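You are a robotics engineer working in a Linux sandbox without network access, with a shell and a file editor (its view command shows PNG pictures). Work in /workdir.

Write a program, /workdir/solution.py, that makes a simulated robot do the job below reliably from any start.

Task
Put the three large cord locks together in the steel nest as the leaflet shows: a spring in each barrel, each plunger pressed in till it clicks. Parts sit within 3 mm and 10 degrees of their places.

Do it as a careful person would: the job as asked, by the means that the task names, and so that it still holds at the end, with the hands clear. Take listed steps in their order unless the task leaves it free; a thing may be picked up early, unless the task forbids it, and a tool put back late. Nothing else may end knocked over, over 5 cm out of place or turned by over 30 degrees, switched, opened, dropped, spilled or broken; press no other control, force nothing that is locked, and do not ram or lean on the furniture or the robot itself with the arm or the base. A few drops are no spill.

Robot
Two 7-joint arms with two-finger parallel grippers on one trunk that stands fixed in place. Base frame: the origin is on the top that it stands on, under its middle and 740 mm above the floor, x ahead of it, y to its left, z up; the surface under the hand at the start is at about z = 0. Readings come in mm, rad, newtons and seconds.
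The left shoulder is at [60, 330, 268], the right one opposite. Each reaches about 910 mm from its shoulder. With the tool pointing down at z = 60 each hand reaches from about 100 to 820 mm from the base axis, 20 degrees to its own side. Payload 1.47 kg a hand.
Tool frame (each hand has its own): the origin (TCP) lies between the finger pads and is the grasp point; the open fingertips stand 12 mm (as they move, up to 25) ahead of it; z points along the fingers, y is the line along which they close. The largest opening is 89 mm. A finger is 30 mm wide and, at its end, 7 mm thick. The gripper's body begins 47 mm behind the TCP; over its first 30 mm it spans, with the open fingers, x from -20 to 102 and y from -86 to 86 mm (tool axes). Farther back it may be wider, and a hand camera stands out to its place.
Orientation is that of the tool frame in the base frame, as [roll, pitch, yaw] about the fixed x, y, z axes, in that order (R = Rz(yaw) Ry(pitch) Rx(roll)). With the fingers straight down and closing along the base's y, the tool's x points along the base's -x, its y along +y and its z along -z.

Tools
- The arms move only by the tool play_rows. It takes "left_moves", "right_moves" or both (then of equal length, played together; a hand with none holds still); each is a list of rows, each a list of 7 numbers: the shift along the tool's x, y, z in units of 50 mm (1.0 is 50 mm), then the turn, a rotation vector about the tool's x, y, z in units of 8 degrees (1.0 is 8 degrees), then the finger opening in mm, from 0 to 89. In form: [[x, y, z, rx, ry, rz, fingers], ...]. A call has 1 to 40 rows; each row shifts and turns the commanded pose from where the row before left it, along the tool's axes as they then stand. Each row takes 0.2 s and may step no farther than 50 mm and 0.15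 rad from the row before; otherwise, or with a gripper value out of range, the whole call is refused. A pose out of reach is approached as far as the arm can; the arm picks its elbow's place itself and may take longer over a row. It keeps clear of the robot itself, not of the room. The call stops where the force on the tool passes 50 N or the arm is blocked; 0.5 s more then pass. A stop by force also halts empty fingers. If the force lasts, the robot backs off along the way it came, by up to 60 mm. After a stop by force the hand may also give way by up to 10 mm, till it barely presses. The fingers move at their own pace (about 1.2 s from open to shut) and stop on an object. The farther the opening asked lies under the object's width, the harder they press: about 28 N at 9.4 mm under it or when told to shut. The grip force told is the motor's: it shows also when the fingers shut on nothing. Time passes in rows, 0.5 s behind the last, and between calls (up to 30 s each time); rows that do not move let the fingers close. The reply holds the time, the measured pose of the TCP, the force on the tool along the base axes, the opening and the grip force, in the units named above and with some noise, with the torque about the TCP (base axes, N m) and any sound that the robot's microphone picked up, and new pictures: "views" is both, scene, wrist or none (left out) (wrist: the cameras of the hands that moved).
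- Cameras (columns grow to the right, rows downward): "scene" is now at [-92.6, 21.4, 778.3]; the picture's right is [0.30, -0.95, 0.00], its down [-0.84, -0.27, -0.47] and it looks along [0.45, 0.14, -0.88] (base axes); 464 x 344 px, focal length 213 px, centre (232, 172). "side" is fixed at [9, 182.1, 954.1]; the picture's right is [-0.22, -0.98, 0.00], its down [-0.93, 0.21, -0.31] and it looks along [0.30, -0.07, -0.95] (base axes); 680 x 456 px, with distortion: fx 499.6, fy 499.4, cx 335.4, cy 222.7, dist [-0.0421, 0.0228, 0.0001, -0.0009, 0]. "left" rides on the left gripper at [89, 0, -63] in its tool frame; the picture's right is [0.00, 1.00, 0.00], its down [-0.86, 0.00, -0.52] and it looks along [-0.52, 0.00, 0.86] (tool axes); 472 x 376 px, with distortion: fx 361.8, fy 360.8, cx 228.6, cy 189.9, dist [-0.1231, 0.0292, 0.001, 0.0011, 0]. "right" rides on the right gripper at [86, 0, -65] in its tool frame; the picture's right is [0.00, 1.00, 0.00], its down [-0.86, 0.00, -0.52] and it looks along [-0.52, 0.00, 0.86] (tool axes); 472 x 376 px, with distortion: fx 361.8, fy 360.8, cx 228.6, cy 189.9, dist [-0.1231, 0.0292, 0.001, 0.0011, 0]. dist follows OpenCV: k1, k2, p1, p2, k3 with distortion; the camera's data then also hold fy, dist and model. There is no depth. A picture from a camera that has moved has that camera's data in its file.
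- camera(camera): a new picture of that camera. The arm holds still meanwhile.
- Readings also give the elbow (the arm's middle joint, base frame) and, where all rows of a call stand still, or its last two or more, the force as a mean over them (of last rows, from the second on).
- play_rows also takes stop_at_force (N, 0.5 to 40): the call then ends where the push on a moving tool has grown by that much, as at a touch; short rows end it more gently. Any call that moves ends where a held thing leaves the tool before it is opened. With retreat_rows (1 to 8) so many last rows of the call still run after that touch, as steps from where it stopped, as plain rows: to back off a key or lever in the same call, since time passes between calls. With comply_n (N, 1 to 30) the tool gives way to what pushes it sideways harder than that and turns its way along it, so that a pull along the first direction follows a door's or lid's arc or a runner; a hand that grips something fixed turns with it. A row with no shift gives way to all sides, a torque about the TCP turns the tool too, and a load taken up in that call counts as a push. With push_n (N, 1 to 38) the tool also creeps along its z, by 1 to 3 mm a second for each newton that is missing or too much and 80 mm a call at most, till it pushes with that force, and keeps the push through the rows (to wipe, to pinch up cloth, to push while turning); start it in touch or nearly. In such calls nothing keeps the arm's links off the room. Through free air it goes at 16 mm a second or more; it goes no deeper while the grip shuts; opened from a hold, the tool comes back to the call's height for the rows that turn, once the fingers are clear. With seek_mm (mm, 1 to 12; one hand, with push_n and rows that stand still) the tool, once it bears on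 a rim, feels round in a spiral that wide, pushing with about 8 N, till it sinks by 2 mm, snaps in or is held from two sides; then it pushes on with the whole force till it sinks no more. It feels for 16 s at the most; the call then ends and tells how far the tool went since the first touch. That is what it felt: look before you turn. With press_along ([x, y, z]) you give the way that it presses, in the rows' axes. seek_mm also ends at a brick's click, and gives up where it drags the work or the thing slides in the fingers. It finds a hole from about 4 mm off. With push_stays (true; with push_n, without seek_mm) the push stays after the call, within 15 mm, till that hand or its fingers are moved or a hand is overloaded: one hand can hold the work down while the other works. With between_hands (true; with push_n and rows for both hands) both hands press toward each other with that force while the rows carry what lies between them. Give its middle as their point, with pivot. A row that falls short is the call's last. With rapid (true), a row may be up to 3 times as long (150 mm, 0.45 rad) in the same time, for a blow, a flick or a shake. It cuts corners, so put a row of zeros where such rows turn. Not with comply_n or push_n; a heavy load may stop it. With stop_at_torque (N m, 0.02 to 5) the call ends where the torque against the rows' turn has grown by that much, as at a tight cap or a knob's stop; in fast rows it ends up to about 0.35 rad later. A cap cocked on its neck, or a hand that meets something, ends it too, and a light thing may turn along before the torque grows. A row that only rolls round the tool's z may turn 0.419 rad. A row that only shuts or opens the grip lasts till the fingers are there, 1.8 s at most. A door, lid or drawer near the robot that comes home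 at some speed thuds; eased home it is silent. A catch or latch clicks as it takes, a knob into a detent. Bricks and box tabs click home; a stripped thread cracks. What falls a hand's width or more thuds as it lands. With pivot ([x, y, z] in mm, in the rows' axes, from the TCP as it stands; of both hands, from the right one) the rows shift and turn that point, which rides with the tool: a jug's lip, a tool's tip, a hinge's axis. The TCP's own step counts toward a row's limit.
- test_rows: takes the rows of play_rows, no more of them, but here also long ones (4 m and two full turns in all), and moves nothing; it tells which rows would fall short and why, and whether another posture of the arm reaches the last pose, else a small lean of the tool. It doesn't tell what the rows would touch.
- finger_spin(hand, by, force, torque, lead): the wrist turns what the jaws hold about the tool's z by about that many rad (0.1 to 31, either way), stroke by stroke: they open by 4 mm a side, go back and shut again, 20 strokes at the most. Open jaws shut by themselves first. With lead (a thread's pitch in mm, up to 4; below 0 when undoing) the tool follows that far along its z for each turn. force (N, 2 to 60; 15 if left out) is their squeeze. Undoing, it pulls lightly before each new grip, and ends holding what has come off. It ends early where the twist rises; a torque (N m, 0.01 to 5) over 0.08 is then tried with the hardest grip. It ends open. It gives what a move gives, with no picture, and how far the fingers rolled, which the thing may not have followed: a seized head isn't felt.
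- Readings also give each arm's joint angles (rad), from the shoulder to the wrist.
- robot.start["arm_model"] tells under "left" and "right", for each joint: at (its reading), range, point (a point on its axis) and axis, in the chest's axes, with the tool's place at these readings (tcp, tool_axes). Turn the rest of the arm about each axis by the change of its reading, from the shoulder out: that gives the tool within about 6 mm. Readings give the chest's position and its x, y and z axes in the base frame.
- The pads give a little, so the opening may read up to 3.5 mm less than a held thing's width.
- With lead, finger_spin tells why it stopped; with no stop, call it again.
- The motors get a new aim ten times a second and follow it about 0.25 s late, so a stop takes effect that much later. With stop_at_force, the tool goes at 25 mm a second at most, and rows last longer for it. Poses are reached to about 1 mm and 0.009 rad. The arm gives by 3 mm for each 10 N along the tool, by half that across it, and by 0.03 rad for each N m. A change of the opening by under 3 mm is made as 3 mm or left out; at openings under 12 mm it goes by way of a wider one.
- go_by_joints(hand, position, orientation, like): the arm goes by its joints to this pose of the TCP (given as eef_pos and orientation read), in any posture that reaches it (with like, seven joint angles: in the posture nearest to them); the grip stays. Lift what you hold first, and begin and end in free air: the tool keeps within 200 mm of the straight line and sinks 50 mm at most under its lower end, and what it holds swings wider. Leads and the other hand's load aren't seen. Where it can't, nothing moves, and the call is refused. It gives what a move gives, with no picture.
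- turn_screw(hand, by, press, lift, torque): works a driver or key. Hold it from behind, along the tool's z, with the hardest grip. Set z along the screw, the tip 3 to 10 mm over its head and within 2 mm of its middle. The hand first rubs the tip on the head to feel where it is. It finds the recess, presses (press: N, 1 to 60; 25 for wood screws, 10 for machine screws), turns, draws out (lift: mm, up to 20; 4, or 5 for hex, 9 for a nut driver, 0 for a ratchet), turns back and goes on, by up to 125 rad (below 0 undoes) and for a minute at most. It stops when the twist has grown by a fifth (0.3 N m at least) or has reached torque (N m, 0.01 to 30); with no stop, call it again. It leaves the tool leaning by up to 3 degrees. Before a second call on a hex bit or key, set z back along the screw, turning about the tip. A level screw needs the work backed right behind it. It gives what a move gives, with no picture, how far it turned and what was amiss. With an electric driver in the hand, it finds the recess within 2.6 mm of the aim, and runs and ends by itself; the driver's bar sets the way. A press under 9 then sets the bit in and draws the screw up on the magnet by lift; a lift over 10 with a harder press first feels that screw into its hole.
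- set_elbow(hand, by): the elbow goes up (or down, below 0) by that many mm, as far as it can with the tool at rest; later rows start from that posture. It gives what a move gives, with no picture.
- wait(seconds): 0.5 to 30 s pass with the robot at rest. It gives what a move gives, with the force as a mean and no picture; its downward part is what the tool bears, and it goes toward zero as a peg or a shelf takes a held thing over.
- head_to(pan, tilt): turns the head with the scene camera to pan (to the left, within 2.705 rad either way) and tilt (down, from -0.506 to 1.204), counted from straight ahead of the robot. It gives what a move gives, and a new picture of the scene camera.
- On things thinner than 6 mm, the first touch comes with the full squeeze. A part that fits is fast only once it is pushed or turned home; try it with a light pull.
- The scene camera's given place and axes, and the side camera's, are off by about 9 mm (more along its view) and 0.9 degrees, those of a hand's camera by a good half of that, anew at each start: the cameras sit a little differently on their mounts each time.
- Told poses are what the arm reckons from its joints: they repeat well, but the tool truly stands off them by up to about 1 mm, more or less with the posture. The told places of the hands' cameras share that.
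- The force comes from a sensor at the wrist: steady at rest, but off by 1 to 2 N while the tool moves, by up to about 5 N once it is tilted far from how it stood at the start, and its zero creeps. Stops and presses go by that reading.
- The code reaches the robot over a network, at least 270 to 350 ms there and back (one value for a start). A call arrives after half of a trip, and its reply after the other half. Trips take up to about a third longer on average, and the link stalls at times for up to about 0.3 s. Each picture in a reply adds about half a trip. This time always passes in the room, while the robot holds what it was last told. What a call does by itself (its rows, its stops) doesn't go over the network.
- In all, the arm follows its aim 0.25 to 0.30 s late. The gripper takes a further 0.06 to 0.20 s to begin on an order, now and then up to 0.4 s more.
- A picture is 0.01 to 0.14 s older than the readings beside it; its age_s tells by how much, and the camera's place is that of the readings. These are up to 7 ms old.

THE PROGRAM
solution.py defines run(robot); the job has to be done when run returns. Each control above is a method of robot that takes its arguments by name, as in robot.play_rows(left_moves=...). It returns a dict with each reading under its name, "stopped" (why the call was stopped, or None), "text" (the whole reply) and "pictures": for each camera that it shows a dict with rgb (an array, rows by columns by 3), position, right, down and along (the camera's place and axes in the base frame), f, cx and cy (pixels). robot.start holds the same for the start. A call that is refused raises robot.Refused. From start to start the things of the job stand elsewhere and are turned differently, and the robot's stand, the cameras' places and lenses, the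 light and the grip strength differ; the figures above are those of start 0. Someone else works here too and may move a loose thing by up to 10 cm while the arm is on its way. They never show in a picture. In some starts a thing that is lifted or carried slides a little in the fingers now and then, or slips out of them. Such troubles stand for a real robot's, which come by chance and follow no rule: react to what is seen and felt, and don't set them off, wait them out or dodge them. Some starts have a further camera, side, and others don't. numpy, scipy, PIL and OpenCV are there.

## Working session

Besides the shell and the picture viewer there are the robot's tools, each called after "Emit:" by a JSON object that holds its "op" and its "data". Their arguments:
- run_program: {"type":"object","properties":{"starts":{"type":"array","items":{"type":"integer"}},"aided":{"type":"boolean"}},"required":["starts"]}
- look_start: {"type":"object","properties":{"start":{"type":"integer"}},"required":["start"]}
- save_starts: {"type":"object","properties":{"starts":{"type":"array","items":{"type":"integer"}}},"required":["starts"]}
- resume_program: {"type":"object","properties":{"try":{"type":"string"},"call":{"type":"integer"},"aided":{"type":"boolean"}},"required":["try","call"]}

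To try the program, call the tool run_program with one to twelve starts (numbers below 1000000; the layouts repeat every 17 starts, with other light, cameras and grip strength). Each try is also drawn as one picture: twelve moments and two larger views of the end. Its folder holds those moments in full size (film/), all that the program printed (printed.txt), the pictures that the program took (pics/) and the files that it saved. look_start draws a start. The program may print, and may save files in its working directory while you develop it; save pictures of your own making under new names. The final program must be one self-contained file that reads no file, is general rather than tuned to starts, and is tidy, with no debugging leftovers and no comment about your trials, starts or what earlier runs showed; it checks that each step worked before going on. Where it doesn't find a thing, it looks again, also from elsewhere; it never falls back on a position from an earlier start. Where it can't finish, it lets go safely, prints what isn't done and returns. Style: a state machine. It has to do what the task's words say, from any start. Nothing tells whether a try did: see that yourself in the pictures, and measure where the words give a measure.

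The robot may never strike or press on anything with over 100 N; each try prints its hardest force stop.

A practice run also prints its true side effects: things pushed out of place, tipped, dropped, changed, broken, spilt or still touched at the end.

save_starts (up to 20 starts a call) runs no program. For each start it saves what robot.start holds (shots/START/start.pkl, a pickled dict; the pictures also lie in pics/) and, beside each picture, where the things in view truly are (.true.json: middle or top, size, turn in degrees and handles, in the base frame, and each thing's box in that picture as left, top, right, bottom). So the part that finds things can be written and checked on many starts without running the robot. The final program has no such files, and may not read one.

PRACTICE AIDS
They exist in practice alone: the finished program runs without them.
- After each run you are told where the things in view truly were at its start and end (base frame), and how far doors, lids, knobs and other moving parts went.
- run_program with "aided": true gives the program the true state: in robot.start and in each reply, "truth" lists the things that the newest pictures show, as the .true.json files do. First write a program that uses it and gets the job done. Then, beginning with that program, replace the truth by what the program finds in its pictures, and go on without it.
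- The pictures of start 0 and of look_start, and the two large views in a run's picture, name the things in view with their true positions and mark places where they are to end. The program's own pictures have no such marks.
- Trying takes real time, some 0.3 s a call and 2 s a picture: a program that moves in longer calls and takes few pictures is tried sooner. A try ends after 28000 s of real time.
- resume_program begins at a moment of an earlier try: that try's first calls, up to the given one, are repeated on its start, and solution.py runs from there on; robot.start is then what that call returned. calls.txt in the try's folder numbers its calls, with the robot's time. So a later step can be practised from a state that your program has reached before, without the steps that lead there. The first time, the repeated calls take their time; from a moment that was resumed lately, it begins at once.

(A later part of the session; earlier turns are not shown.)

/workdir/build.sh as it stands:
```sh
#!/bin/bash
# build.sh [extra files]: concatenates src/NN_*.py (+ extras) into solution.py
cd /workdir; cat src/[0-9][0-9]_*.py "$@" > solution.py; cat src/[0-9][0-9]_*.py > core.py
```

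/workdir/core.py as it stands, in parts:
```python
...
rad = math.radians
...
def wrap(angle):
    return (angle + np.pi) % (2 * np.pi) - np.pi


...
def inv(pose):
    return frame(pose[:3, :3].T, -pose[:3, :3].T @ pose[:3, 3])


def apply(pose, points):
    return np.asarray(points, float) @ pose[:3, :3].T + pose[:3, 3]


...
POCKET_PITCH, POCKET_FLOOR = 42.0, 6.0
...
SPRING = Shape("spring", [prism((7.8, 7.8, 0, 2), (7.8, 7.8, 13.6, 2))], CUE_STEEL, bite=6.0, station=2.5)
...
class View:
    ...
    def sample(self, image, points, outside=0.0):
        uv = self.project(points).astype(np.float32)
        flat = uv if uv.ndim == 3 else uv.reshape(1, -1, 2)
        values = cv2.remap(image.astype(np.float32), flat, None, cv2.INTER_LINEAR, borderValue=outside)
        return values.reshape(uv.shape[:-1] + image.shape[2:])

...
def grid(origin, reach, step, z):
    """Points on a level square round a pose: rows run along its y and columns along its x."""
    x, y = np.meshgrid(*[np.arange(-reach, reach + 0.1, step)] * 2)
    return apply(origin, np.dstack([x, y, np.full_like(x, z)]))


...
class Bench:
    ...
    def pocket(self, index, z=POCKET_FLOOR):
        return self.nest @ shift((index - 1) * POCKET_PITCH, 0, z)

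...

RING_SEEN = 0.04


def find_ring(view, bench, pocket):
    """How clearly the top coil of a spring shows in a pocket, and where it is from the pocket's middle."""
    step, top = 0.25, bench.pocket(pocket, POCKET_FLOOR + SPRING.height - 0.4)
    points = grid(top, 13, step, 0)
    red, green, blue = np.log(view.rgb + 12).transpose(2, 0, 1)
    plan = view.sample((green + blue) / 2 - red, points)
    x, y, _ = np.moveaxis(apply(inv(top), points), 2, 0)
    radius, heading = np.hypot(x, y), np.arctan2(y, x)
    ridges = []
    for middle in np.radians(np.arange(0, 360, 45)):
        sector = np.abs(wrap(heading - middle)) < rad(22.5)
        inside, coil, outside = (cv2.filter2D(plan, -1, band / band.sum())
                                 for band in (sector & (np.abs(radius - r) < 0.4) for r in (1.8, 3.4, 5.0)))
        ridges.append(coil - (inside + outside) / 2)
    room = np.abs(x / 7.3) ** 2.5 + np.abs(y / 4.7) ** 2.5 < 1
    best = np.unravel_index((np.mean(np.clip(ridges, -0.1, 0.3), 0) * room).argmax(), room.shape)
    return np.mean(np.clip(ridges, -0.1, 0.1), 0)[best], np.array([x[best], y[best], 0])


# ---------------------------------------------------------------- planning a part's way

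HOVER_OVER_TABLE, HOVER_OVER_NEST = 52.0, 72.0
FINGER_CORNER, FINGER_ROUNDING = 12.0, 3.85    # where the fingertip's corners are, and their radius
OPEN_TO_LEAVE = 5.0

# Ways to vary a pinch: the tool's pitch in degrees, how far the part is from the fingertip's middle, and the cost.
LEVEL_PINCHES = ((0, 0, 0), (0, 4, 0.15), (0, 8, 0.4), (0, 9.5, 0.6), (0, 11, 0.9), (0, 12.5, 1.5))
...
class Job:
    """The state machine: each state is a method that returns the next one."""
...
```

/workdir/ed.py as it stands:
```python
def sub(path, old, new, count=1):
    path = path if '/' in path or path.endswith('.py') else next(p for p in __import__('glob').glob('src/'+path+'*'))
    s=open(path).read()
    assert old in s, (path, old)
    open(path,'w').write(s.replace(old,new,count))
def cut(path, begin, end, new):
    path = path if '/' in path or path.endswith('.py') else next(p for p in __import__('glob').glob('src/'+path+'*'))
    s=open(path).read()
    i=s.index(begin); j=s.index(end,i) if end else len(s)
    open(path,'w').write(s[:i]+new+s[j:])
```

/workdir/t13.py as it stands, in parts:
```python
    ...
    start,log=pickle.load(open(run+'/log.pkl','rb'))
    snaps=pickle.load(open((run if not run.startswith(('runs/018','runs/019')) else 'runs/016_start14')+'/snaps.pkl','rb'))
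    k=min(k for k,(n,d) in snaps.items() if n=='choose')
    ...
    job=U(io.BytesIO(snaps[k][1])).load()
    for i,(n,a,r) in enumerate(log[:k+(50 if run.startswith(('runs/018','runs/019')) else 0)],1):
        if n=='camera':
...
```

Emit:
{"op": "resume_program", "data": {"try": "016_start1", "call": 20, "aided": true}}

```text
start 1: the program ran to its end; ended at 39 s after 0 calls; force stops 0; side effects: none; picture: runs/028_start1/film.png
truly, at the start (base frame, mm): large lock barrel middle [210.0, 85.0, 18.0], turned -123.0 degrees; large lock barrel middle [159.0, -127.0, 18.0], turned -19.0 degrees; large lock barrel middle [120.0, 51.0, 18.0], turned 155.0 degrees; large lock plunger middle [334.0, 31.0, 6.0], turned 153.0 degrees; large lock plunger middle [346.0, -219.0, 6.0], turned -141.0 degrees; large lock plunger middle [216.0, -55.0, 6.0], turned -106.0 degrees; leaflet middle [496.0, -208.0, 133.0], turned -89.0 degrees; barrel rack middle [268.0, 15.0, 9.0], turned -90.0 degrees; plunger rack middle [268.0, -365.0, 9.0], turned -90.0 degrees
truly, at the end (base frame, mm): large lock barrel middle [210.0, 85.0, 18.0], turned -123.0 degrees; large lock spring middle [309.0, -486.0, 7.0], turned -2.0 degrees; large lock barrel middle [159.0, -127.0, 18.0], turned -19.0 degrees; large lock spring middle [261.0, -176.0, 13.0], turned 27.0 degrees; large lock barrel middle [120.0, 51.0, 18.0], turned 155.0 degrees; large lock plunger middle [334.0, 31.0, 6.0], turned 153.0 degrees; large lock plunger middle [346.0, -219.0, 6.0], turned -141.0 degrees; large lock plunger middle [216.0, -55.0, 6.0], turned -106.0 degrees; plunger rack middle [268.0, -365.0, 9.0], turned -90.0 degrees; barrel rack middle [268.0, 15.0, 9.0],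 turned -90.0 degrees; leaflet middle [496.0, -208.0, 133.0], turned -89.0 degrees
[20] CRASH Traceback (most recent call last):
  File "solution.py", line 2162, in run
    job.run()
    ~~~~~~~^^
  File "solution.py", line 1587, in run
    state = state()
  File "solution.py", line 2178, in <lambda>
    job.clear_pocket = lambda: (Job.clear_pocket(job), job.clear_pocket if job.bench.crowded and job.troubles < 5 else None)[1]
                                ~~~~~~~~~~~~~~~~^^^^^
  File "solution.py", line 2116, in state
    _Saver(buffer).dump(self)
    ~~~~~~~~~~~~~~~~~~~^^^^^^
AttributeError: Can't get local object 'HOOK.<locals>.<lambda>'
```

```bash
cd /workdir && python3 - <<'EOF'
from ed import *
cut('65','RING_SEEN = 0.04',None,'''RING_SEEN = 0.04


def coil_tint(view):
    """A spring's wire is a little bluer and greener than the nest's steel, in light and in shade."""
    red, green, blue = np.log(view.rgb + 12).transpose(2, 0, 1)
    return (green + blue) / 2 - red


def find_ring(view, bench, pocket):
    """How clearly the top coil of a spring shows in a pocket, and where it is from the pocket's middle."""
    top = bench.pocket(pocket, POCKET_FLOOR + SPRING.height - 0.8)
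    points = grid(top, 13, 0.25, 0)
    x, y, _ = np.moveaxis(apply(inv(top), points), 2, 0)
    radius, heading = np.hypot(x, y), np.arctan2(y, x)

    def ringness(image, most):
        plan, ridges = view.sample(image, points), []
        for middle in np.radians(np.arange(0, 360, 45)):
            sector = np.abs(wrap(heading - middle)) < rad(22.5)
            inside, coil, outside = (cv2.filter2D(plan, -1, band / band.sum())
                                     for band in (sector & (np.abs(radius - r) < 0.4) for r in (1.8, 3.4, 5.0)))
            ridges.append(coil - (inside + outside) / 2)
        return np.mean(np.clip(ridges, -most, most), 0) * (np.abs(x / 7.5) ** 2.5 + np.abs(y / 4.7) ** 2.5 < 1)

    tint, light = ringness(coil_tint(view), 0.1), ringness(np.log(view.rgb[..., 1] + 12), 1.0)
    best = np.unravel_index(np.where(tint > 0.7 * tint.max(), light, -1).argmax(), tint.shape)
    return tint.max(), np.array([x[best], y[best], 0])
''')
EOF
cat > src/h3.py <<'EOF'

RESUME = ("016_start1", 20)
Job.choose = lambda self: None


def HOOK(job):
    job.bench.crowded = {1}
    return "clear_pocket"
EOF
./build.sh src/dev.py src/h3.py; sed -i "s/('runs\/018','runs\/019')/('runs\/018','runs\/019','runs\/026','runs\/027')/g; s/k+(50 if/k+(15 if/" t13.py; python3 t13.py 016_start1 016_start14 026 027 2>&1 | grep -v -E " (14|20|21) "
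```

```text
runs/016_start1 11 0.007 [3.   3.75] (12) | 0.066 [1.   2.25] (5) | 0.007 [-6.   -0.75] (12)
runs/016_start1 17 0.008 [-3.25  1.5 ] (12) | 0.078 [1.  2.5] (4) | 0.010 [ 5.75 -0.5 ] (11)
runs/016_start14 11 0.008 [-5.   -0.25] (12) | 0.008 [ 7.25 -1.5 ] (6) | 0.067 [ 1.25 -0.75] (12)
runs/016_start14 18 0.008 [-5.  -0.5] (12) | 0.005 [-0.25 -1.  ] (5) | 0.079 [ 1.5 -1.5] (12)
runs/026_start14 11 0.008 [-5.   -0.25] (12) | 0.008 [ 7.25 -1.5 ] (6) | 0.067 [ 1.25 -0.75] (12)
runs/026_start14 18 0.008 [-5.  -0.5] (12) | 0.005 [-0.25 -1.  ] (5) | 0.079 [ 1.5 -1.5] (12)
runs/026_start14 25 0.010 [-0.5  -2.75] (27) | 0.016 [-2.75 -1.5 ] (15) | 0.100 [ 1.75 -0.75] (2)
runs/026_start14 26 0.011 [-0.25 -2.5 ] (28) | 0.016 [-2.75 -2.25] (15) | 0.100 [ 1.75 -0.75] (2)
runs/026_start14 29 0.009 [-2. -1.] (26) | 0.100 [ 2.5  -0.75] (10)
runs/026_start14 31 0.011 [-7.25  1.25] (27) | 0.100 [ 3.75 -0.75] (11)
runs/026_start14 33 0.009 [-7.25  1.25] (28) | 0.086 [ 6.75 -1.  ] (12)
runs/026_start14 35 0.010 [-6.5   1.75] (29) | 0.093 [ 6.75 -1.  ] (13)
runs/027_start14 11 0.008 [-5.   -0.25] (12) | 0.008 [ 7.25 -1.5 ] (6) | 0.067 [ 1.25 -0.75] (12)
runs/027_start14 18 0.008 [-5.  -0.5] (12) | 0.005 [-0.25 -1.  ] (5) | 0.079 [ 1.5 -1.5] (12)
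runs/027_start14 25 0.007 [-2.5 -1.5] (27) | 0.015 [-3.25 -2.  ] (15) | 0.100 [ 1.   -0.75] (2)
runs/027_start14 26 0.010 [-1.75 -2.  ] (27) | 0.015 [ 1.5 -4.5] (14) | 0.100 [ 0.25 -0.75] (2)
runs/027_start14 29 0.010 [-3.25  3.  ] (25) | 0.100 [ 0.75 -0.75] (9)
runs/027_start14 31 0.008 [6.5  2.75] (27) | 0.082 [ 2.25 -1.  ] (10)
runs/027_start14 33 0.011 [6.   3.25] (28) | 0.091 [ 5.25 -1.  ] (12)
runs/027_start14 35 0.008 [-2.75  0.75] (28) | 0.090 [ 5.   -1.25] (12)
```

Emit:
{"op": "resume_program", "data": {"try": "016_start1", "call": 20, "aided": false}}

```text
start 1: the program ran to its end; ended at 383 s after 207 calls; force stops 0; side effects: none; picture: runs/029_start1/film.png
truly, at the start (base frame, mm): large lock barrel middle [210.0, 85.0, 18.0], turned -123.0 degrees; large lock barrel middle [159.0, -127.0, 18.0], turned -19.0 degrees; large lock barrel middle [120.0, 51.0, 18.0], turned 155.0 degrees; large lock plunger middle [334.0, 31.0, 6.0], turned 153.0 degrees; large lock plunger middle [346.0, -219.0, 6.0], turned -141.0 degrees; large lock plunger middle [216.0, -55.0, 6.0], turned -106.0 degrees; leaflet middle [496.0, -208.0, 133.0], turned -89.0 degrees; barrel rack middle [268.0, 15.0, 9.0], turned -90.0 degrees; plunger rack middle [268.0, -365.0, 9.0], turned -90.0 degrees
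truly, at the end (base frame, mm): large lock barrel middle [210.0, 85.0, 18.0], turned -123.0 degrees; large lock barrel middle [159.0, -127.0, 18.0], turned -19.0 degrees; large lock spring middle [259.0, -157.0, 24.0], turned 0.0 degrees; large lock barrel middle [120.0, 51.0, 18.0], turned 155.0 degrees; large lock plunger middle [216.0, -55.0, 6.0], turned -106.0 degrees; plunger rack middle [268.0, -365.0, 9.0], turned -90.0 degrees; barrel rack middle [268.0, 15.0, 9.0], turned -90.0 degrees; leaflet middle [496.0, -208.0, 133.0], turned -89.0 degrees
olled [ 2.7   1.26 -7.08] [-2.7  -0.41  0.  ]
[122] == clear_pocket call 122 t=206
[125] ring 0.09571482 [-6.   -0.25  0.  ]
[130] wall [ 2.76  0.28 -7.77] [ 0.  -1.3  0.5]
[131] flip [ 3.26  0.58 -7.27] [-6.1  -0.83 -0.3 ]
[132] flip [ 3.26  0.68 -5.87] [-6.2  -0.03 -0.4 ]
[133] flip [ 3.76 -0.01 -1.77] [-4.   -0.02  1.5 ]
[134] flip [ 4.46 -0.51  0.23] [-2.5  -0.31  1.7 ]
[135] flip [ 5.76 -0.51  1.73] [-3.19 -1.11  2.1 ]
[136] flip [ 7.16 -0.6   2.93] [-3.49 -1.32  2.3 ]
[137] flip [ 9.56 -0.79  4.93] [-2.29 -1.31  2.6 ]
[138] flip [11.06 -0.78  6.13] [-1.99 -1.11  3.2 ]
[139] flip [15.56 -0.46  6.33] [-0.7 -0.9  3. ]
[140] flip [20.66  0.46  5.23] [-0.1 -0.2  0.1]
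[142] == clear_pocket call 142 t=237
[147] ring 0.097390965 [0.25 1.75 0.  ]
[152] wall [ 2.78  1.87 -6.74] [0.  1.3 0.5]
[154] rolled [ 3.38 -0.93 -6.84] [-3.1  0.8  0.1]
[156] == clear_pocket call 156 t=263
[161] ring 0.092884116 [ 6.25 -0.75  0.  ]
[166] wall [ 3.19 -0.46 -8.11] [0.3 0.8 0.7]
[167] flip [ 3.49 -0.46 -8.11] [-5.4   0.18  2.9 ]
[168] flip [ 3.69 -0.56 -7.71] [-3.5   0.59 -0.5 ]
[169] flip [ 3.79 -0.76 -4.11] [-4.4   0.18  0.  ]
[170] flip [ 4.78  0.04 -0.51] [-2.7   1.29  1.3 ]
[171] flip [6.48 0.75 1.49] [-2.31  1.49  2.9 ]
[172] flip [7.88 1.06 2.19] [-2.71  2.39  2.8 ]
[173] flip [9.28 0.16 4.19] [-1.21  1.8   2.1 ]
[174] flip [12.19 -1.23  4.69] [-0.1 -0.   0.7]
[175] flip [15.89 -0.72  6.09] [0.1 0.1 0.5]
[176] flip [20.49 -0.8   6.19] [-0.2  0.1  0.6]
[178] == clear_pocket call 178 t=303
[181] ring 0.09209855 [-1.25  2.25  0.  ]
[186] wall [ 2.15 -1.73 -6.27] [-0.2 -1.   0.5]
[188] rolled [ 2.63  1.87 -6.47] [-3.6   0.38  0.2 ]
[190] == clear_pocket call 190 t=323
[195] ring 0.08866443 [-6.25 -1.    0.  ]
[200] wall [ 3.05  0.99 -7.85] [ 0.6 -1.2  0.9]
[202] rolled [ 2.95 -0.01 -7.85] [-4.3  1.4  1.8]
[204] == clear_pocket call 204 t=348
[207] ring 0.089879714 [-6.25 -0.    0.  ]
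[212] wall [ 2.81  0.07 -8.06] [ 0.4 -1.   0.9]
[213] flip [ 3.31  0.07 -8.06] [-7.  -0.6  1.8]
[214] flip [ 3.81  0.37 -6.96] [-6.5 -0.9 -1.2]
[215] flip [ 3.51  0.37 -3.36] [-5.9 -0.1  0.4]
[216] flip [ 4.21  0.17 -0.26] [-4.7  0.   2.4]
[217] flip [4.91 0.17 1.14] [-4.9 -0.1  2.4]
[218] flip [5.61 0.37 1.74] [-6.2 -0.6  3.4]
[219] flip [ 8.21 -0.03  4.64] [-4.5  0.8  5.1]
[220] flip [10.91 -0.13  6.44] [-2.9  0.   6. ]
[221] flip [15.41 -0.33  7.14] [-1.7 -0.3  4.2]
[222] flip [20.21 -0.53  6.84] [-1.5 -0.4  4.3]
[224] == clear_pocket call 224 t=380
[227] ring 0.0079514645 [6.   3.25 0.  ]
```

```bash
cd /workdir && wc -l src/*.py && cat build.sh
```

```text
    23 src/00_head.py
   111 src/10_geom.py
   149 src/20_arm.py
   140 src/25_shapes.py
   205 src/30_view.py
   170 src/40_find.py
   151 src/50_bench.py
   248 src/60_hand.py
    91 src/65_measure.py
   278 src/70_plan.py
   501 src/80_job.py
   110 src/dev.py
    24 src/e1.py
    38 src/e2.py
    48 src/e3.py
     8 src/h0.py
    20 src/h1.py
    21 src/h2.py
     8 src/h3.py
    31 src/h4.py
    51 src/h5.py
    63 src/xarm.py
    44 src/xbase.py
   108 src/xvis.py
  2641 total
#!/bin/bash
# build.sh [extra files]: concatenates src/NN_*.py (+ extras) into solution.py
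cd /workdir; cat src/[0-9][0-9]_*.py "$@" > solution.py; cat src/[0-9][0-9]_*.py > core.py
```

```bash
cd /workdir && cat src/80_job.py
```

```text
# ---------------------------------------------------------------- the job

PATIENCE = 14          # setbacks and detours allowed between two finished steps
MOST_STATES = 220      # states allowed between two finished steps
MOST_PRESS = 43.0      # N


class Job:
    """The state machine: each state is a method that returns the next one."""

    def __init__(self, robot):
        self.robot, readings = robot, dict(robot.start)
        self.hands = left, right = [Hand(robot, side, readings) for side in SIDES]
        left.other, right.other = right, left
        self.bench = self.planner = self.plan = self.release = self.pocket = None
        self.active, self.surveyed = right, False
        self.wanted, self.lost = BARREL, None    # the kind of part needed next; where one went missing
        self.clicked = set()
        self.troubles = self.states = self.refusals = 0
        self.looked = []

    def run(self):
        state = self.locate
        while state:
            self.states += 1
            try:
                state = state()
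            except Setback as trouble:
                print(f"Setback in {state.__name__}: {trouble}")
                self.count_trouble()
                state = self.recover
            if state and (self.troubles > PATIENCE or self.states > MOST_STATES):
                state = self.give_up

    # ---- helpers

    def count_trouble(self):
        self.troubles += 1
        if self.planner:
            self.planner.doubt = 0.6 * (self.troubles - 1)

    def step_done(self):
        self.troubles = self.states = self.planner.doubt = 0
        self.looked = []

    def park(self, hand):
        if np.abs(hand.q - hand.rest_posture).max() > 0.15:
            hand.travel(hand.rest_posture, self.bench.boxes())

    def bring(self, hand, q):
        """Take a hand to a posture, with the other one out of the way."""
        self.park(hand.other)
        self.active = hand
        hand.travel(q, self.bench.boxes())

    def look_at(self, point, distance, tilts, hands=None, yaw_cost=lambda yaw: 0.0, opening=None):
        """Take a picture of a point with whichever hand and heading suit best, at the first tilt that is in reach."""
        worlds = {hand: hand.obstacles(self.bench.boxes(), hand.other.rest_posture) for hand in hands or self.hands}
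        for tilt in np.radians(tilts):
            options = []
            for hand, yaw in itertools.product(worlds, np.radians(np.arange(0, 360, 30))):
                pose = hand.viewing_pose(point, distance, yaw_of(self.bench.nest) + yaw, tilt)
                if tool_room(pose, tool_spheres(max(hand.opening, opening or 0), hand.load), worlds[hand]) > TRAVEL_MARGIN:
                    q, cost = hand.posture_for([pose], worlds[hand])
                    options.append((cost + yaw_cost(yaw) + 0.7 * (hand is not self.active) + self.planner.whim(), hand, q))
            cost, hand, q = min(options, key=lambda option: option[0], default=(np.inf, None, None))
            if np.isfinite(cost):
                self.bring(hand, q)
                if opening is not None:
                    hand.set_fingers(opening)
                return hand.look()
        raise Setback(f"no hand can look at ({point[0]:.0f}, {point[1]:.0f})")

    def hover_at(self, poses, height, opening):
        """Bring the handiest hand over whichever of the poses suits best; gives the hand and that pose."""
        options = []
        for hand, pose in itertools.product(self.hands, poses):
            obstacles = hand.obstacles(self.bench.boxes(), hand.other.rest_posture)
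            if tool_room(pose, tool_spheres(opening)[:len(PALM_SPHERES)], obstacles) > 5:
                q, cost = hand.posture_for([raised(pose, height), raised(pose, -10)], obstacles)
                options.append((cost + 1.5 * (hand is not self.active) + self.planner.whim(), hand, pose, q))
        cost, hand, pose, q = min(options, key=lambda option: option[0], default=(np.inf, None, None, None))
        if not np.isfinite(cost):
            raise Setback("no hand can reach over the pocket")
        self.bring(hand, q)
        hand.set_fingers(opening)
        return hand, pose

    def choose_rest_posture(self, hand):
        """A posture away from the nest and on the arm's own side."""
        obstacles, options = Obstacles([*self.bench.boxes(), hand.other.foot]), []
        for radius, heading, height, turn in itertools.product(
                (240, 330), np.radians(np.arange(-100, 101, 20)), (350, 480), (-1.5, 1.5)):
            place = hand.arm.shoulder * [1, 1, 0] + [radius * math.cos(heading), radius * math.sin(heading), height]
            pose = frame(tool_turn(heading + turn), place)
            cost = (0.015 * max(560 - norm(place - self.bench.nest[:3, 3]), 0) + 0.5 * abs(heading)
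                    + 0.01 * max(330 - place[1] * np.sign(hand.arm.shoulder[1]), 0))
            if tool_room(pose, tool_spheres(FULL_OPENING), obstacles) > 20:
                q, more = hand.posture_for([pose], obstacles)
                options.append((cost + more, q))
        cost, q = min(options, key=lambda option: option[0], default=(np.inf, None))
        return q if np.isfinite(cost) else hand.q

    def head_view(self, picture):
        view = View(picture)
        view.robot_solids = [s[:3] + s[3] * BALL for hand in self.hands for s in hand.body(hand.q)]
        view.robot_solids += [box.corners for box in TRUNK[:2]]
        return view

    # ---- getting to know the bench

    def locate(self):
        """Find the nest and the table's edges roughly, from the head; on a second try from three headings."""
        if self.troubles:
            views = [self.head_view(self.active.call("head_to", pan=pan, tilt=1.0)["pictures"]["scene"])
                     for pan in (-0.6, 0.6, 0.0)]
        else:
            views = [self.head_view(self.robot.start["pictures"]["scene"])]
        found = [nest for score, nest in find_nest(views, shift(350), 600, 4) if score > 0.2]
        if not found:
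            raise Setback("the head does not see the nest")
        nest = found[self.troubles // 2 % len(found)]
        self.bench = Bench(nest, table_extent(views, nest))
        self.planner = Planner(self.bench, self.hands)
        for hand in self.hands:
            if hand.pose[2, 3] < 340:
                hand.move(raised(hand.aim, 350 - hand.pose[2, 3]))
        for hand in self.hands:
            hand.rest_posture = self.choose_rest_posture(hand)
        return self.survey

    def survey(self):
        """Look down on the bench with the hands' cameras, and align those cameras."""
        bench = self.bench
        views = [self.look_at(apply(bench.nest, (x, 15, 0)), 420, (0, 15), yaw_cost=lambda yaw: 4 * abs(math.cos(yaw)),
                              opening=FULL_OPENING) for x in (-240, 0, 240)]
        score, bench.nest = find_nest(views[1:2], bench.nest, 140, 1.5)[0]
        bench.leaflet = fit_leaflet(views, bench.nest)
        if score < 0.6 or bench.leaflet is None:
            raise Setback("the nest or the leaflet does not show")
        close = []
        for hand in (self.active, self.active.other):
            middle = bench.pocket(1, NEST_TOP)[:3, 3]
            first = self.look_at(middle, 220, (5, 15), [hand], lambda yaw: 2 * abs(math.cos(yaw)), FULL_OPENING)
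            heading = yaw_of(first.tool) - yaw_of(bench.nest) + np.pi
            second = self.look_at(middle, 190, (31, 20), [hand], lambda yaw: 2 * abs(math.cos(yaw - heading)), 24)
            bench.nest = calibrate(hand, [first, second], bench.nest)
            close += [first, second]
        bench.leaflet = fit_leaflet(views, bench.nest)
        for view in views + close:
            bench.scan(view)
        bench.crowded = {pocket for pocket in range(3) for view in close[::2] if find_ring(view, bench, pocket)[0] > RING_SEEN}
        self.surveyed = True
        self.step_done()
        return self.choose

    def places_to_look(self):
        """Points, with the distance to look from, where the wanted part may be; the likeliest come first."""
        bench = self.bench
        alike = [part for part in bench.loose if (part.shape is SPRING) == (self.wanted is SPRING)]
        yield from ((part.middle, 190) for part in alike if part.shape is self.wanted or part.seen_from > 300)
        yield from ((place, 190) for place in sorted(bench.puzzles, key=lambda p: norm(p - bench.nest[:3, 3]))[:6])
        for distance, across, along in ((400, (-150, 150, -450, 450), (-150, 60, -300)),
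                                        (210, (-100, 100, -290, 290), (0, 130, -130))):
            spots = apply(bench.nest, corners(across, along, [0]))
            yield from ((spot, distance) for spot in spots[np.argsort(norm(spots - bench.nest[:3, 3]))])

    def search(self):
        """Look at one more place for the wanted part."""
        for point, distance in self.places_to_look():
            if all(norm(point - other) > 0.2 * distance or before != distance for other, before in self.looked):
                self.looked.append((point, distance))
                try:
                    self.bench.scan(self.look_at(point, distance, (0, 20, 40), opening=FULL_OPENING))
                except Setback as trouble:
                    print(f"Passed over in search: {trouble}")
                return self.choose
        print(f"No {self.wanted.name} that can be taken was found.")
        return self.give_up

    # ---- moving the parts

    def choose(self):
        """Pick the next part and its pocket, in the leaflet's order."""
        bench = self.bench
        if bench.crowded:
            return self.clear_pocket
        for self.wanted, self.pocket in itertools.product(LEAFLET_ORDER, range(3)):
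            if self.wanted not in bench.stacks[self.pocket]:
                parts = sorted((part for part in bench.loose if part.shape is self.wanted),
                               key=lambda part: norm(part.middle - bench.nest[:3, 3]) + 100 * self.planner.whim())
                self.plan = self.planner.plan(parts, self.pocket, lambda hand, grasp: 0.7 * (hand is not self.active))
                return self.approach if self.plan else self.search
            if self.wanted is PLUNGER and self.pocket not in self.clicked:
                return self.press
        return self.finish

    def clear_pocket(self):
        """See whether a spring stands in a pocket. It cannot be pinched there, so one finger has to tip it out."""
        bench, pocket = self.bench, min(self.bench.crowded)
        mouth = bench.pocket(pocket, NEST_TOP)
        yaws = yaw_of(bench.nest) + np.radians([90, -90])
        hand, pose = self.hover_at([corner_pose(mouth @ shift(-24), yaw, 48) for yaw in yaws], 22, 48)
        view = hand.look()
        bench.scan(view)
        seen, offset = find_ring(view, bench, pocket)
        print("ring", seen, offset)  # DEBUG
        if seen < RING_SEEN:
            bench.crowded.remove(pocket)
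            return self.choose
        way = 1 if offset[0] > 0 else -1
        along, across, _ = way * offset
        # The other finger hangs in the next pocket or past the nest's end.
        opening = POCKET_PITCH - 2.5 if 0 <= pocket + way < 3 else POCKET_PITCH + 6
        mouth, yaw = bench.pocket(pocket, NEST_TOP) @ planar(0, 0, np.pi * (way < 0)), yaw_of(pose) + np.pi

        def tip_at(u, v, z):
            return corner_pose(mouth @ shift(u, v, z), yaw, opening)

        entry, depth = min(along - 5, -0.5), min(8.4, 9.2 - abs(across))
        hand.set_fingers(opening)
        hand.move(tip_at(entry, across, 4))
        hand.feel(tip_at(entry, across, -min(depth, 1.5 * entry + 8.7)), 3, 1)
        hand.glide(tip_at(-0.5, across, -depth), 1)
        hand.feel(tip_at(5, across, -depth), 4, 0.8)
        wall = (mouth[:3, :3].T @ (hand.pose - tip_at(0, 0, 0))[:3, 3])[0]
        print("wall", mouth[:3, :3].T @ (hand.pose - tip_at(0, 0, 0))[:3, 3], hand.force)  # DEBUG
        if along > 4.5 and abs(across) < 1.0:
            for u, z, slant in FLIP_PATH:
                press = FLIP_PRESS * np.array([math.cos(rad(slant)), 0, -math.sin(rad(slant))])
                hand.glide(tip_at(*(press + [u + wall - FLIP_PATH[0][0], across, z])), 1)
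                print("flip", mouth[:3, :3].T @ (hand.pose - tip_at(0, 0, 0))[:3, 3], mouth[:3, :3].T @ hand.force)  # DEBUG
            hand.glide(raised(hand.aim, 4), 0.8)
        else:
            hand.glide(tip_at(wall + 1.5, across, -depth))
            hand.glide(tip_at(wall + 1.5, -across, -depth), 1)
            print("rolled", mouth[:3, :3].T @ (hand.pose - tip_at(0, 0, 0))[:3, 3], mouth[:3, :3].T @ hand.force)  # DEBUG
            hand.glide(tip_at(wall - 1.5, -across, -depth), 1)
        hand.move(hover(hand.aim, NEST_TOP + 22), 5)
        self.count_trouble()
        return self.clear_pocket

    def approach(self):
        """Hover over the part and look at it from close by."""
        plan, bench = self.plan, self.bench
        hand, grasp = plan.hand, plan.grasp
        obstacles = hand.obstacles(bench.boxes(without=plan.part), hand.other.rest_posture)
        q, _ = self.planner.descent(hand, grasp.entry, hover_over(plan.part, grasp), grasp.opening, obstacles)
        if q is None:
            raise Setback(f"the {plan.part} is out of reach")
        self.bring(hand, q)
        hand.set_fingers(grasp.opening)
        bench.scan(hand.look())
        part = min(bench.loose, key=lambda part: norm(part.middle - plan.part.middle), default=None)
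        if not part or part.shape is not plan.part.shape or norm(part.middle - plan.part.middle) > 25:
            self.lost = plan.part.middle
            raise Setback(f"the {plan.part} is no longer there")
        if part is plan.part:
            bench.scan(self.look_at(part.middle, 170, (10, 25, 40), [hand], opening=FULL_OPENING))
            part = min(bench.loose, key=lambda part: norm(part.middle - plan.part.middle), default=None)
            if not part or part is plan.part or part.shape is not plan.part.shape:
                bench.loose = [other for other in bench.loose if other is not plan.part]
                raise Setback(f"the {plan.part} does not show clearly")

        def bias(_, other):
            return 4 * gap_between(other.pose, grasp.pose)[1]

        if plan.target.resting:
            self.plan = self.planner.best(part, lambda _: [plan.target], [hand], part, bias)
        else:
            self.plan = self.planner.direct(part, self.pocket, [hand], part, bias)
        if not self.plan or self.plan.cost > plan.cost + 3:
            self.count_trouble()
            return self.choose
        return self.take

    def take(self):
        """Come down on the part, pinch it and lift it."""
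        plan, bench = self.plan, self.bench
        hand, part, grasp = plan.hand, plan.part, plan.grasp
        above = hover_over(part, grasp)
        obstacles = hand.obstacles(bench.boxes(without=part))
        distance, angle = gap_between(hand.aim, above)
        if distance > 20 or angle > 0.35 or not hand.can_glide(hand.q, [above, grasp.entry], obstacles):
            self.bring(hand, self.planner.descent(hand, grasp.entry, above, grasp.opening, obstacles)[0])
        hand.set_fingers(grasp.opening)
        hand.move(above)
        self.lost = part.middle
        if hand.feel(raised(grasp.entry, 2.5 if part.lying else 0), 4, 3):
            raise Setback(f"the fingers met something on their way down to the {part}")
        lift = 0.0
        if part.lying:
            if hand.feel(raised(grasp.entry, -3), 2.5, 0.8):
                lift = hand.aim[2, 3] + 0.9 - grasp.entry[2, 3]
            hand.move(raised(grasp.entry, lift))
        if gap_between(grasp.entry, grasp.pose)[0] > 0:
            hand.move(raised(grasp.pose, lift), 1.5)
        hand.set_fingers(0)
        print("grip", hand.opening, round(lift, 1), (inv(grasp.pose) @ hand.pose)[:3, 3], hand.force)  # DEBUG
        if not grasp.width - 3.5 < hand.opening < grasp.width + 1.5:
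            raise Setback(f"the fingers did not close on the {part}")
        hand.load = Load(part.shape, centre_in_jaws(inv(hand.pose) @ raised(part.pose, lift), part.shape), grasp.width)
        bench.loose.remove(part)
        self.refusals = 0
        hand.move(carrying_hover(hand.aim, hand.load, part.spot[2, 3] + HOVER_OVER_TABLE), 15)
        return self.carry

    def carry(self):
        """Take the part over its target and check how it sits in the fingers."""
        plan, bench = self.plan, self.bench
        hand = plan.hand
        release, q, _ = self.planner.landing(hand, hand.load, plan.target, hand.obstacles(bench.boxes(), hand.other.rest_posture))
        if q is None:
            self.refusals += 2
            raise Setback(f"the {hand.load.shape.name} cannot be brought to its place")
        self.bring(hand, q)
        view, before = hand.look(), bench.nest
        hand.check_load()
        if plan.target.resting:
            bench.scan(view)
            if any(norm((part.middle - release[:3, 3])[:2]) < 45 for part in bench.loose):
                self.refusals += 2
                raise Setback("the place on the table is taken")
            self.release = release
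            return self.set_down
        in_tool, match = measure_load(view, hand.load, () if hand.load.shape is SPRING else bench.dark_solids())
        print("load", round(match, 2), (in_tool - hand.load.in_tool)[:3, 3], np.degrees(to_rotvec(in_tool[:3, :3] @ hand.load.in_tool[:3, :3].T)), hand.opening)  # DEBUG
        hand.load.in_tool = in_tool
        measure_nest(view, bench)
        print("nest", (inv(before) @ bench.nest)[:3, 3])  # DEBUG
        moved = bench.nest @ inv(before)
        plan.target.poses, self.release = [moved @ pose for pose in plan.target.poses], moved @ release
        return self.insert

    def let_go(self, hand, level):
        hand.set_fingers(hand.load.width + OPEN_TO_LEAVE)
        hand.load = self.lost = None
        hand.move(raised(hand.aim, 14), 7)
        hand.move(hover(hand.aim, level))

    def set_down(self):
        """Lower the part till it meets the table, and let go."""
        hand = self.plan.hand
        goal = self.release @ inv(hand.load.in_tool)
        hand.move(raised(goal, 12), 15)
        hand.feel(raised(goal, -4), 2.5, 1.0)
        print("set down at", (hand.pose - goal)[:3, 3])  # DEBUG
        hand.check_load()
        self.let_go(hand, HOVER_OVER_TABLE)
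        self.bench.loose.append(replace(self.plan.target.resting))
        self.count_trouble()
        return self.choose

    def insert(self):
        """Lower the part into its pocket or barrel, giving way to the chamfers, and let go."""
        bench, hand = self.bench, self.plan.hand
        shape = hand.load.shape
        goal = self.release @ inv(hand.load.in_tool)
        foot = apply(inv(bench.nest) @ self.release, np.vstack(shape.solids))[:, 2].min()
        depth = (NEST_TOP if shape is BARREL else MOUTH) - foot
        hand.move(raised(goal, depth + 8), 15)
        hand.idle_force = hand.force
        for _ in range(5):
            blocked = hand.feel(raised(goal, -2 if foot < POCKET_FLOOR + 1 else 0), 3, 1.2)
            hand.check_load()
            short = hand.pose[2, 3] - goal[2, 3]
            print("insert", blocked, (inv(bench.nest)[:3, :3] @ (hand.pose - goal)[:3, 3]), hand.force)  # DEBUG
            if not blocked or short < 1.2:
                break
            stop = hand.aim
            hand.glide(raised(stop, -3))
            aside = shift(*np.clip(0.4 * (hand.force - hand.idle_force)[:2], -1, 1))
            print("   leaned", (inv(bench.nest)[:3, :3] @ (hand.pose - goal)[:3, 3]), inv(bench.nest)[:3, :3] @ (hand.force - hand.idle_force))  # DEBUG
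            goal = aside @ goal
            hand.glide(aside @ raised(stop, hand.pose[2, 3] - stop[2, 3] + 0.5))
        if short > 1.2 and depth - short < 0.55 * depth + 1:
            self.refusals += 1
            raise Setback(f"the {shape.name} does not go in")
        hand.look()  # DEBUG
        self.let_go(hand, HOVER_OVER_NEST)
        bench.stacks[self.pocket][shape] = shift((self.pocket - 1) * POCKET_PITCH, 0, SEATS[shape])
        return self.check_seat

    def check_seat(self):
        """See that the part just let go sits at its place; where the picture leaves a doubt, feel for its top."""
        bench, stack = self.bench, self.bench.stacks[self.pocket]
        shape = PLUNGER if PLUNGER in stack else BARREL
        view = self.active.look()
        bench.scan(view)
        high, match = measure_seat(view, bench, self.pocket, shape)
        print("seat", round(high, 1), round(match, 2))  # DEBUG
        if shape is BARREL and (match < 0.55 or abs(high) > 1.5):
            _, top, _ = self.bear_down(MOUTH, 7.0)
            if abs(top - MOUTH) > 1.8:
                stack.clear()
                self.lost = bench.pocket(self.pocket)[:3, 3]
                raise Setback(f"the barrel does not sit in pocket {self.pocket + 1}")
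        self.step_done()
        return self.choose

    def bear_down(self, level, most):
        """Press with shut fingertips on a top expected at a level, till it clicks or takes `most` newtons.

        Gives the top's level at the first touch and at the end, and whether a click was heard.
        """
        bench = self.bench
        top = bench.pocket(self.pocket, level + FINGER_ROUNDING)[:3, 3]
        yaws = yaw_of(bench.nest) + np.radians([0, 90, 180, 270])
        hand, pose = self.hover_at([pinch_pose(top, yaw, 0, 0, 0) for yaw in yaws], 32, 0)
        before = bench.nest
        measure_nest(hand.look(), bench)
        pose = bench.nest @ inv(before) @ pose
        hand.move(raised(pose, 15))
        hand.idle_force, click = hand.force, False
        touched = hand.feel(raised(pose, -7), 2.5, 1.2)
        first = hand.pose[2, 3] - pose[2, 3] + level
        for _ in range(16 if touched else 0):
            missing = most - (hand.force - hand.idle_force)[2]
            if click or missing < 0:
                break
            reply = hand.lean(min(3.5, 0.8 + missing / 3.3), pose[:2, 3])
            print("   lean", (hand.pose - pose)[:3, 3], hand.force - hand.idle_force, reply.get("heard"))  # DEBUG
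            click = any(word in str(reply.get("heard")) for word in ("snap", "click"))
            if reply["stopped"]:
                break
        last = hand.pose[2, 3] - pose[2, 3] + level
        hand.glide(between(hand.aim, raised(pose, last - level + 3), 1), 4)
        hand.move(raised(pose, 32))
        print("pressed", round(first, 1), round(last, 1), click)  # DEBUG
        return first, last, click

    def press(self):
        """Press the plunger till it clicks."""
        level = SEATS[PLUNGER] + PLUNGER.height
        _, _, click = self.bear_down(level, MOST_PRESS)
        if not click:
            raise Setback(f"the plunger in pocket {self.pocket + 1} did not click")
        self.clicked.add(self.pocket)
        self.step_done()
        return self.choose

    # ---- troubles and endings

    def recover(self):
        """Get the hand clear, and go on with what it holds or look for what was lost."""
        if not self.surveyed:
            return self.locate
        hand = self.active
        if hand.load and hand.opening < hand.load.width - 4.5:
            hand.load, self.lost = None, hand.pose[:3, 3] * [1, 1, 0]
        if not hand.load and hand.grip == 0 and hand.opening > 1:
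            hand.set_fingers(min(hand.opening + OPEN_TO_LEAVE, FULL_OPENING))
        clear = carrying_hover(hand.aim, hand.load, HOVER_OVER_NEST) if hand.load else hover(hand.aim, HOVER_OVER_NEST)
        hand.move(clear, 10)
        if hand.load:
            if self.refusals >= 2:
                self.plan.target, self.refusals = self.planner.put_aside(hand), 0
                if not self.plan.target:
                    return self.give_up
            return self.carry
        if self.lost is not None:
            place, self.lost = self.lost, None
            self.bench.scan(self.look_at(place, 330, (0, 20, 40), opening=FULL_OPENING))
        return self.choose

    def finish(self):
        """Take the hands away."""
        for hand in self.hands:
            self.park(hand)
        print("All three cord locks are together.")

    def give_up(self):
        """Put down what is held, take the hands away and tell what is left to do."""
        hand = self.active
        try:
            if hand.load:
                self.plan.target = self.planner.put_aside(hand) or self.plan.target
                if self.plan.target and self.plan.target.resting:
                    self.carry()()
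            if self.bench:
                for hand in self.hands:
                    self.park(hand)
        except Setback as trouble:
            print(f"Setback in give_up: {trouble}")
        for pocket in range(3):
            stack = self.bench.stacks[pocket] if self.bench else {}
            missing = [f"no {shape.name}" for shape in LEAFLET_ORDER if shape not in stack]
            if pocket not in self.clicked:
                print(f"Not done: cord lock {pocket + 1} has {', '.join(missing) or 'not clicked'}.")


def centre_in_jaws(in_tool, shape):
    """A pinched part's pose in the tool frame, once the pads have centred it and squared it to themselves."""
    turn, middle = in_tool[:3, :3], apply(in_tool, UP * shape.height / 2)
    if abs(turn[1, 2]) < 0.5:
        turn = from_rotvec(np.cross(unit([0, 1, 0] - turn[:, 2] * turn[1, 2]), [0, 1, 0])) @ turn
    return frame(turn, middle * [1, 0, 1] - turn[:, 2] * shape.height / 2)


def run(robot):
    Job(robot).run()
```

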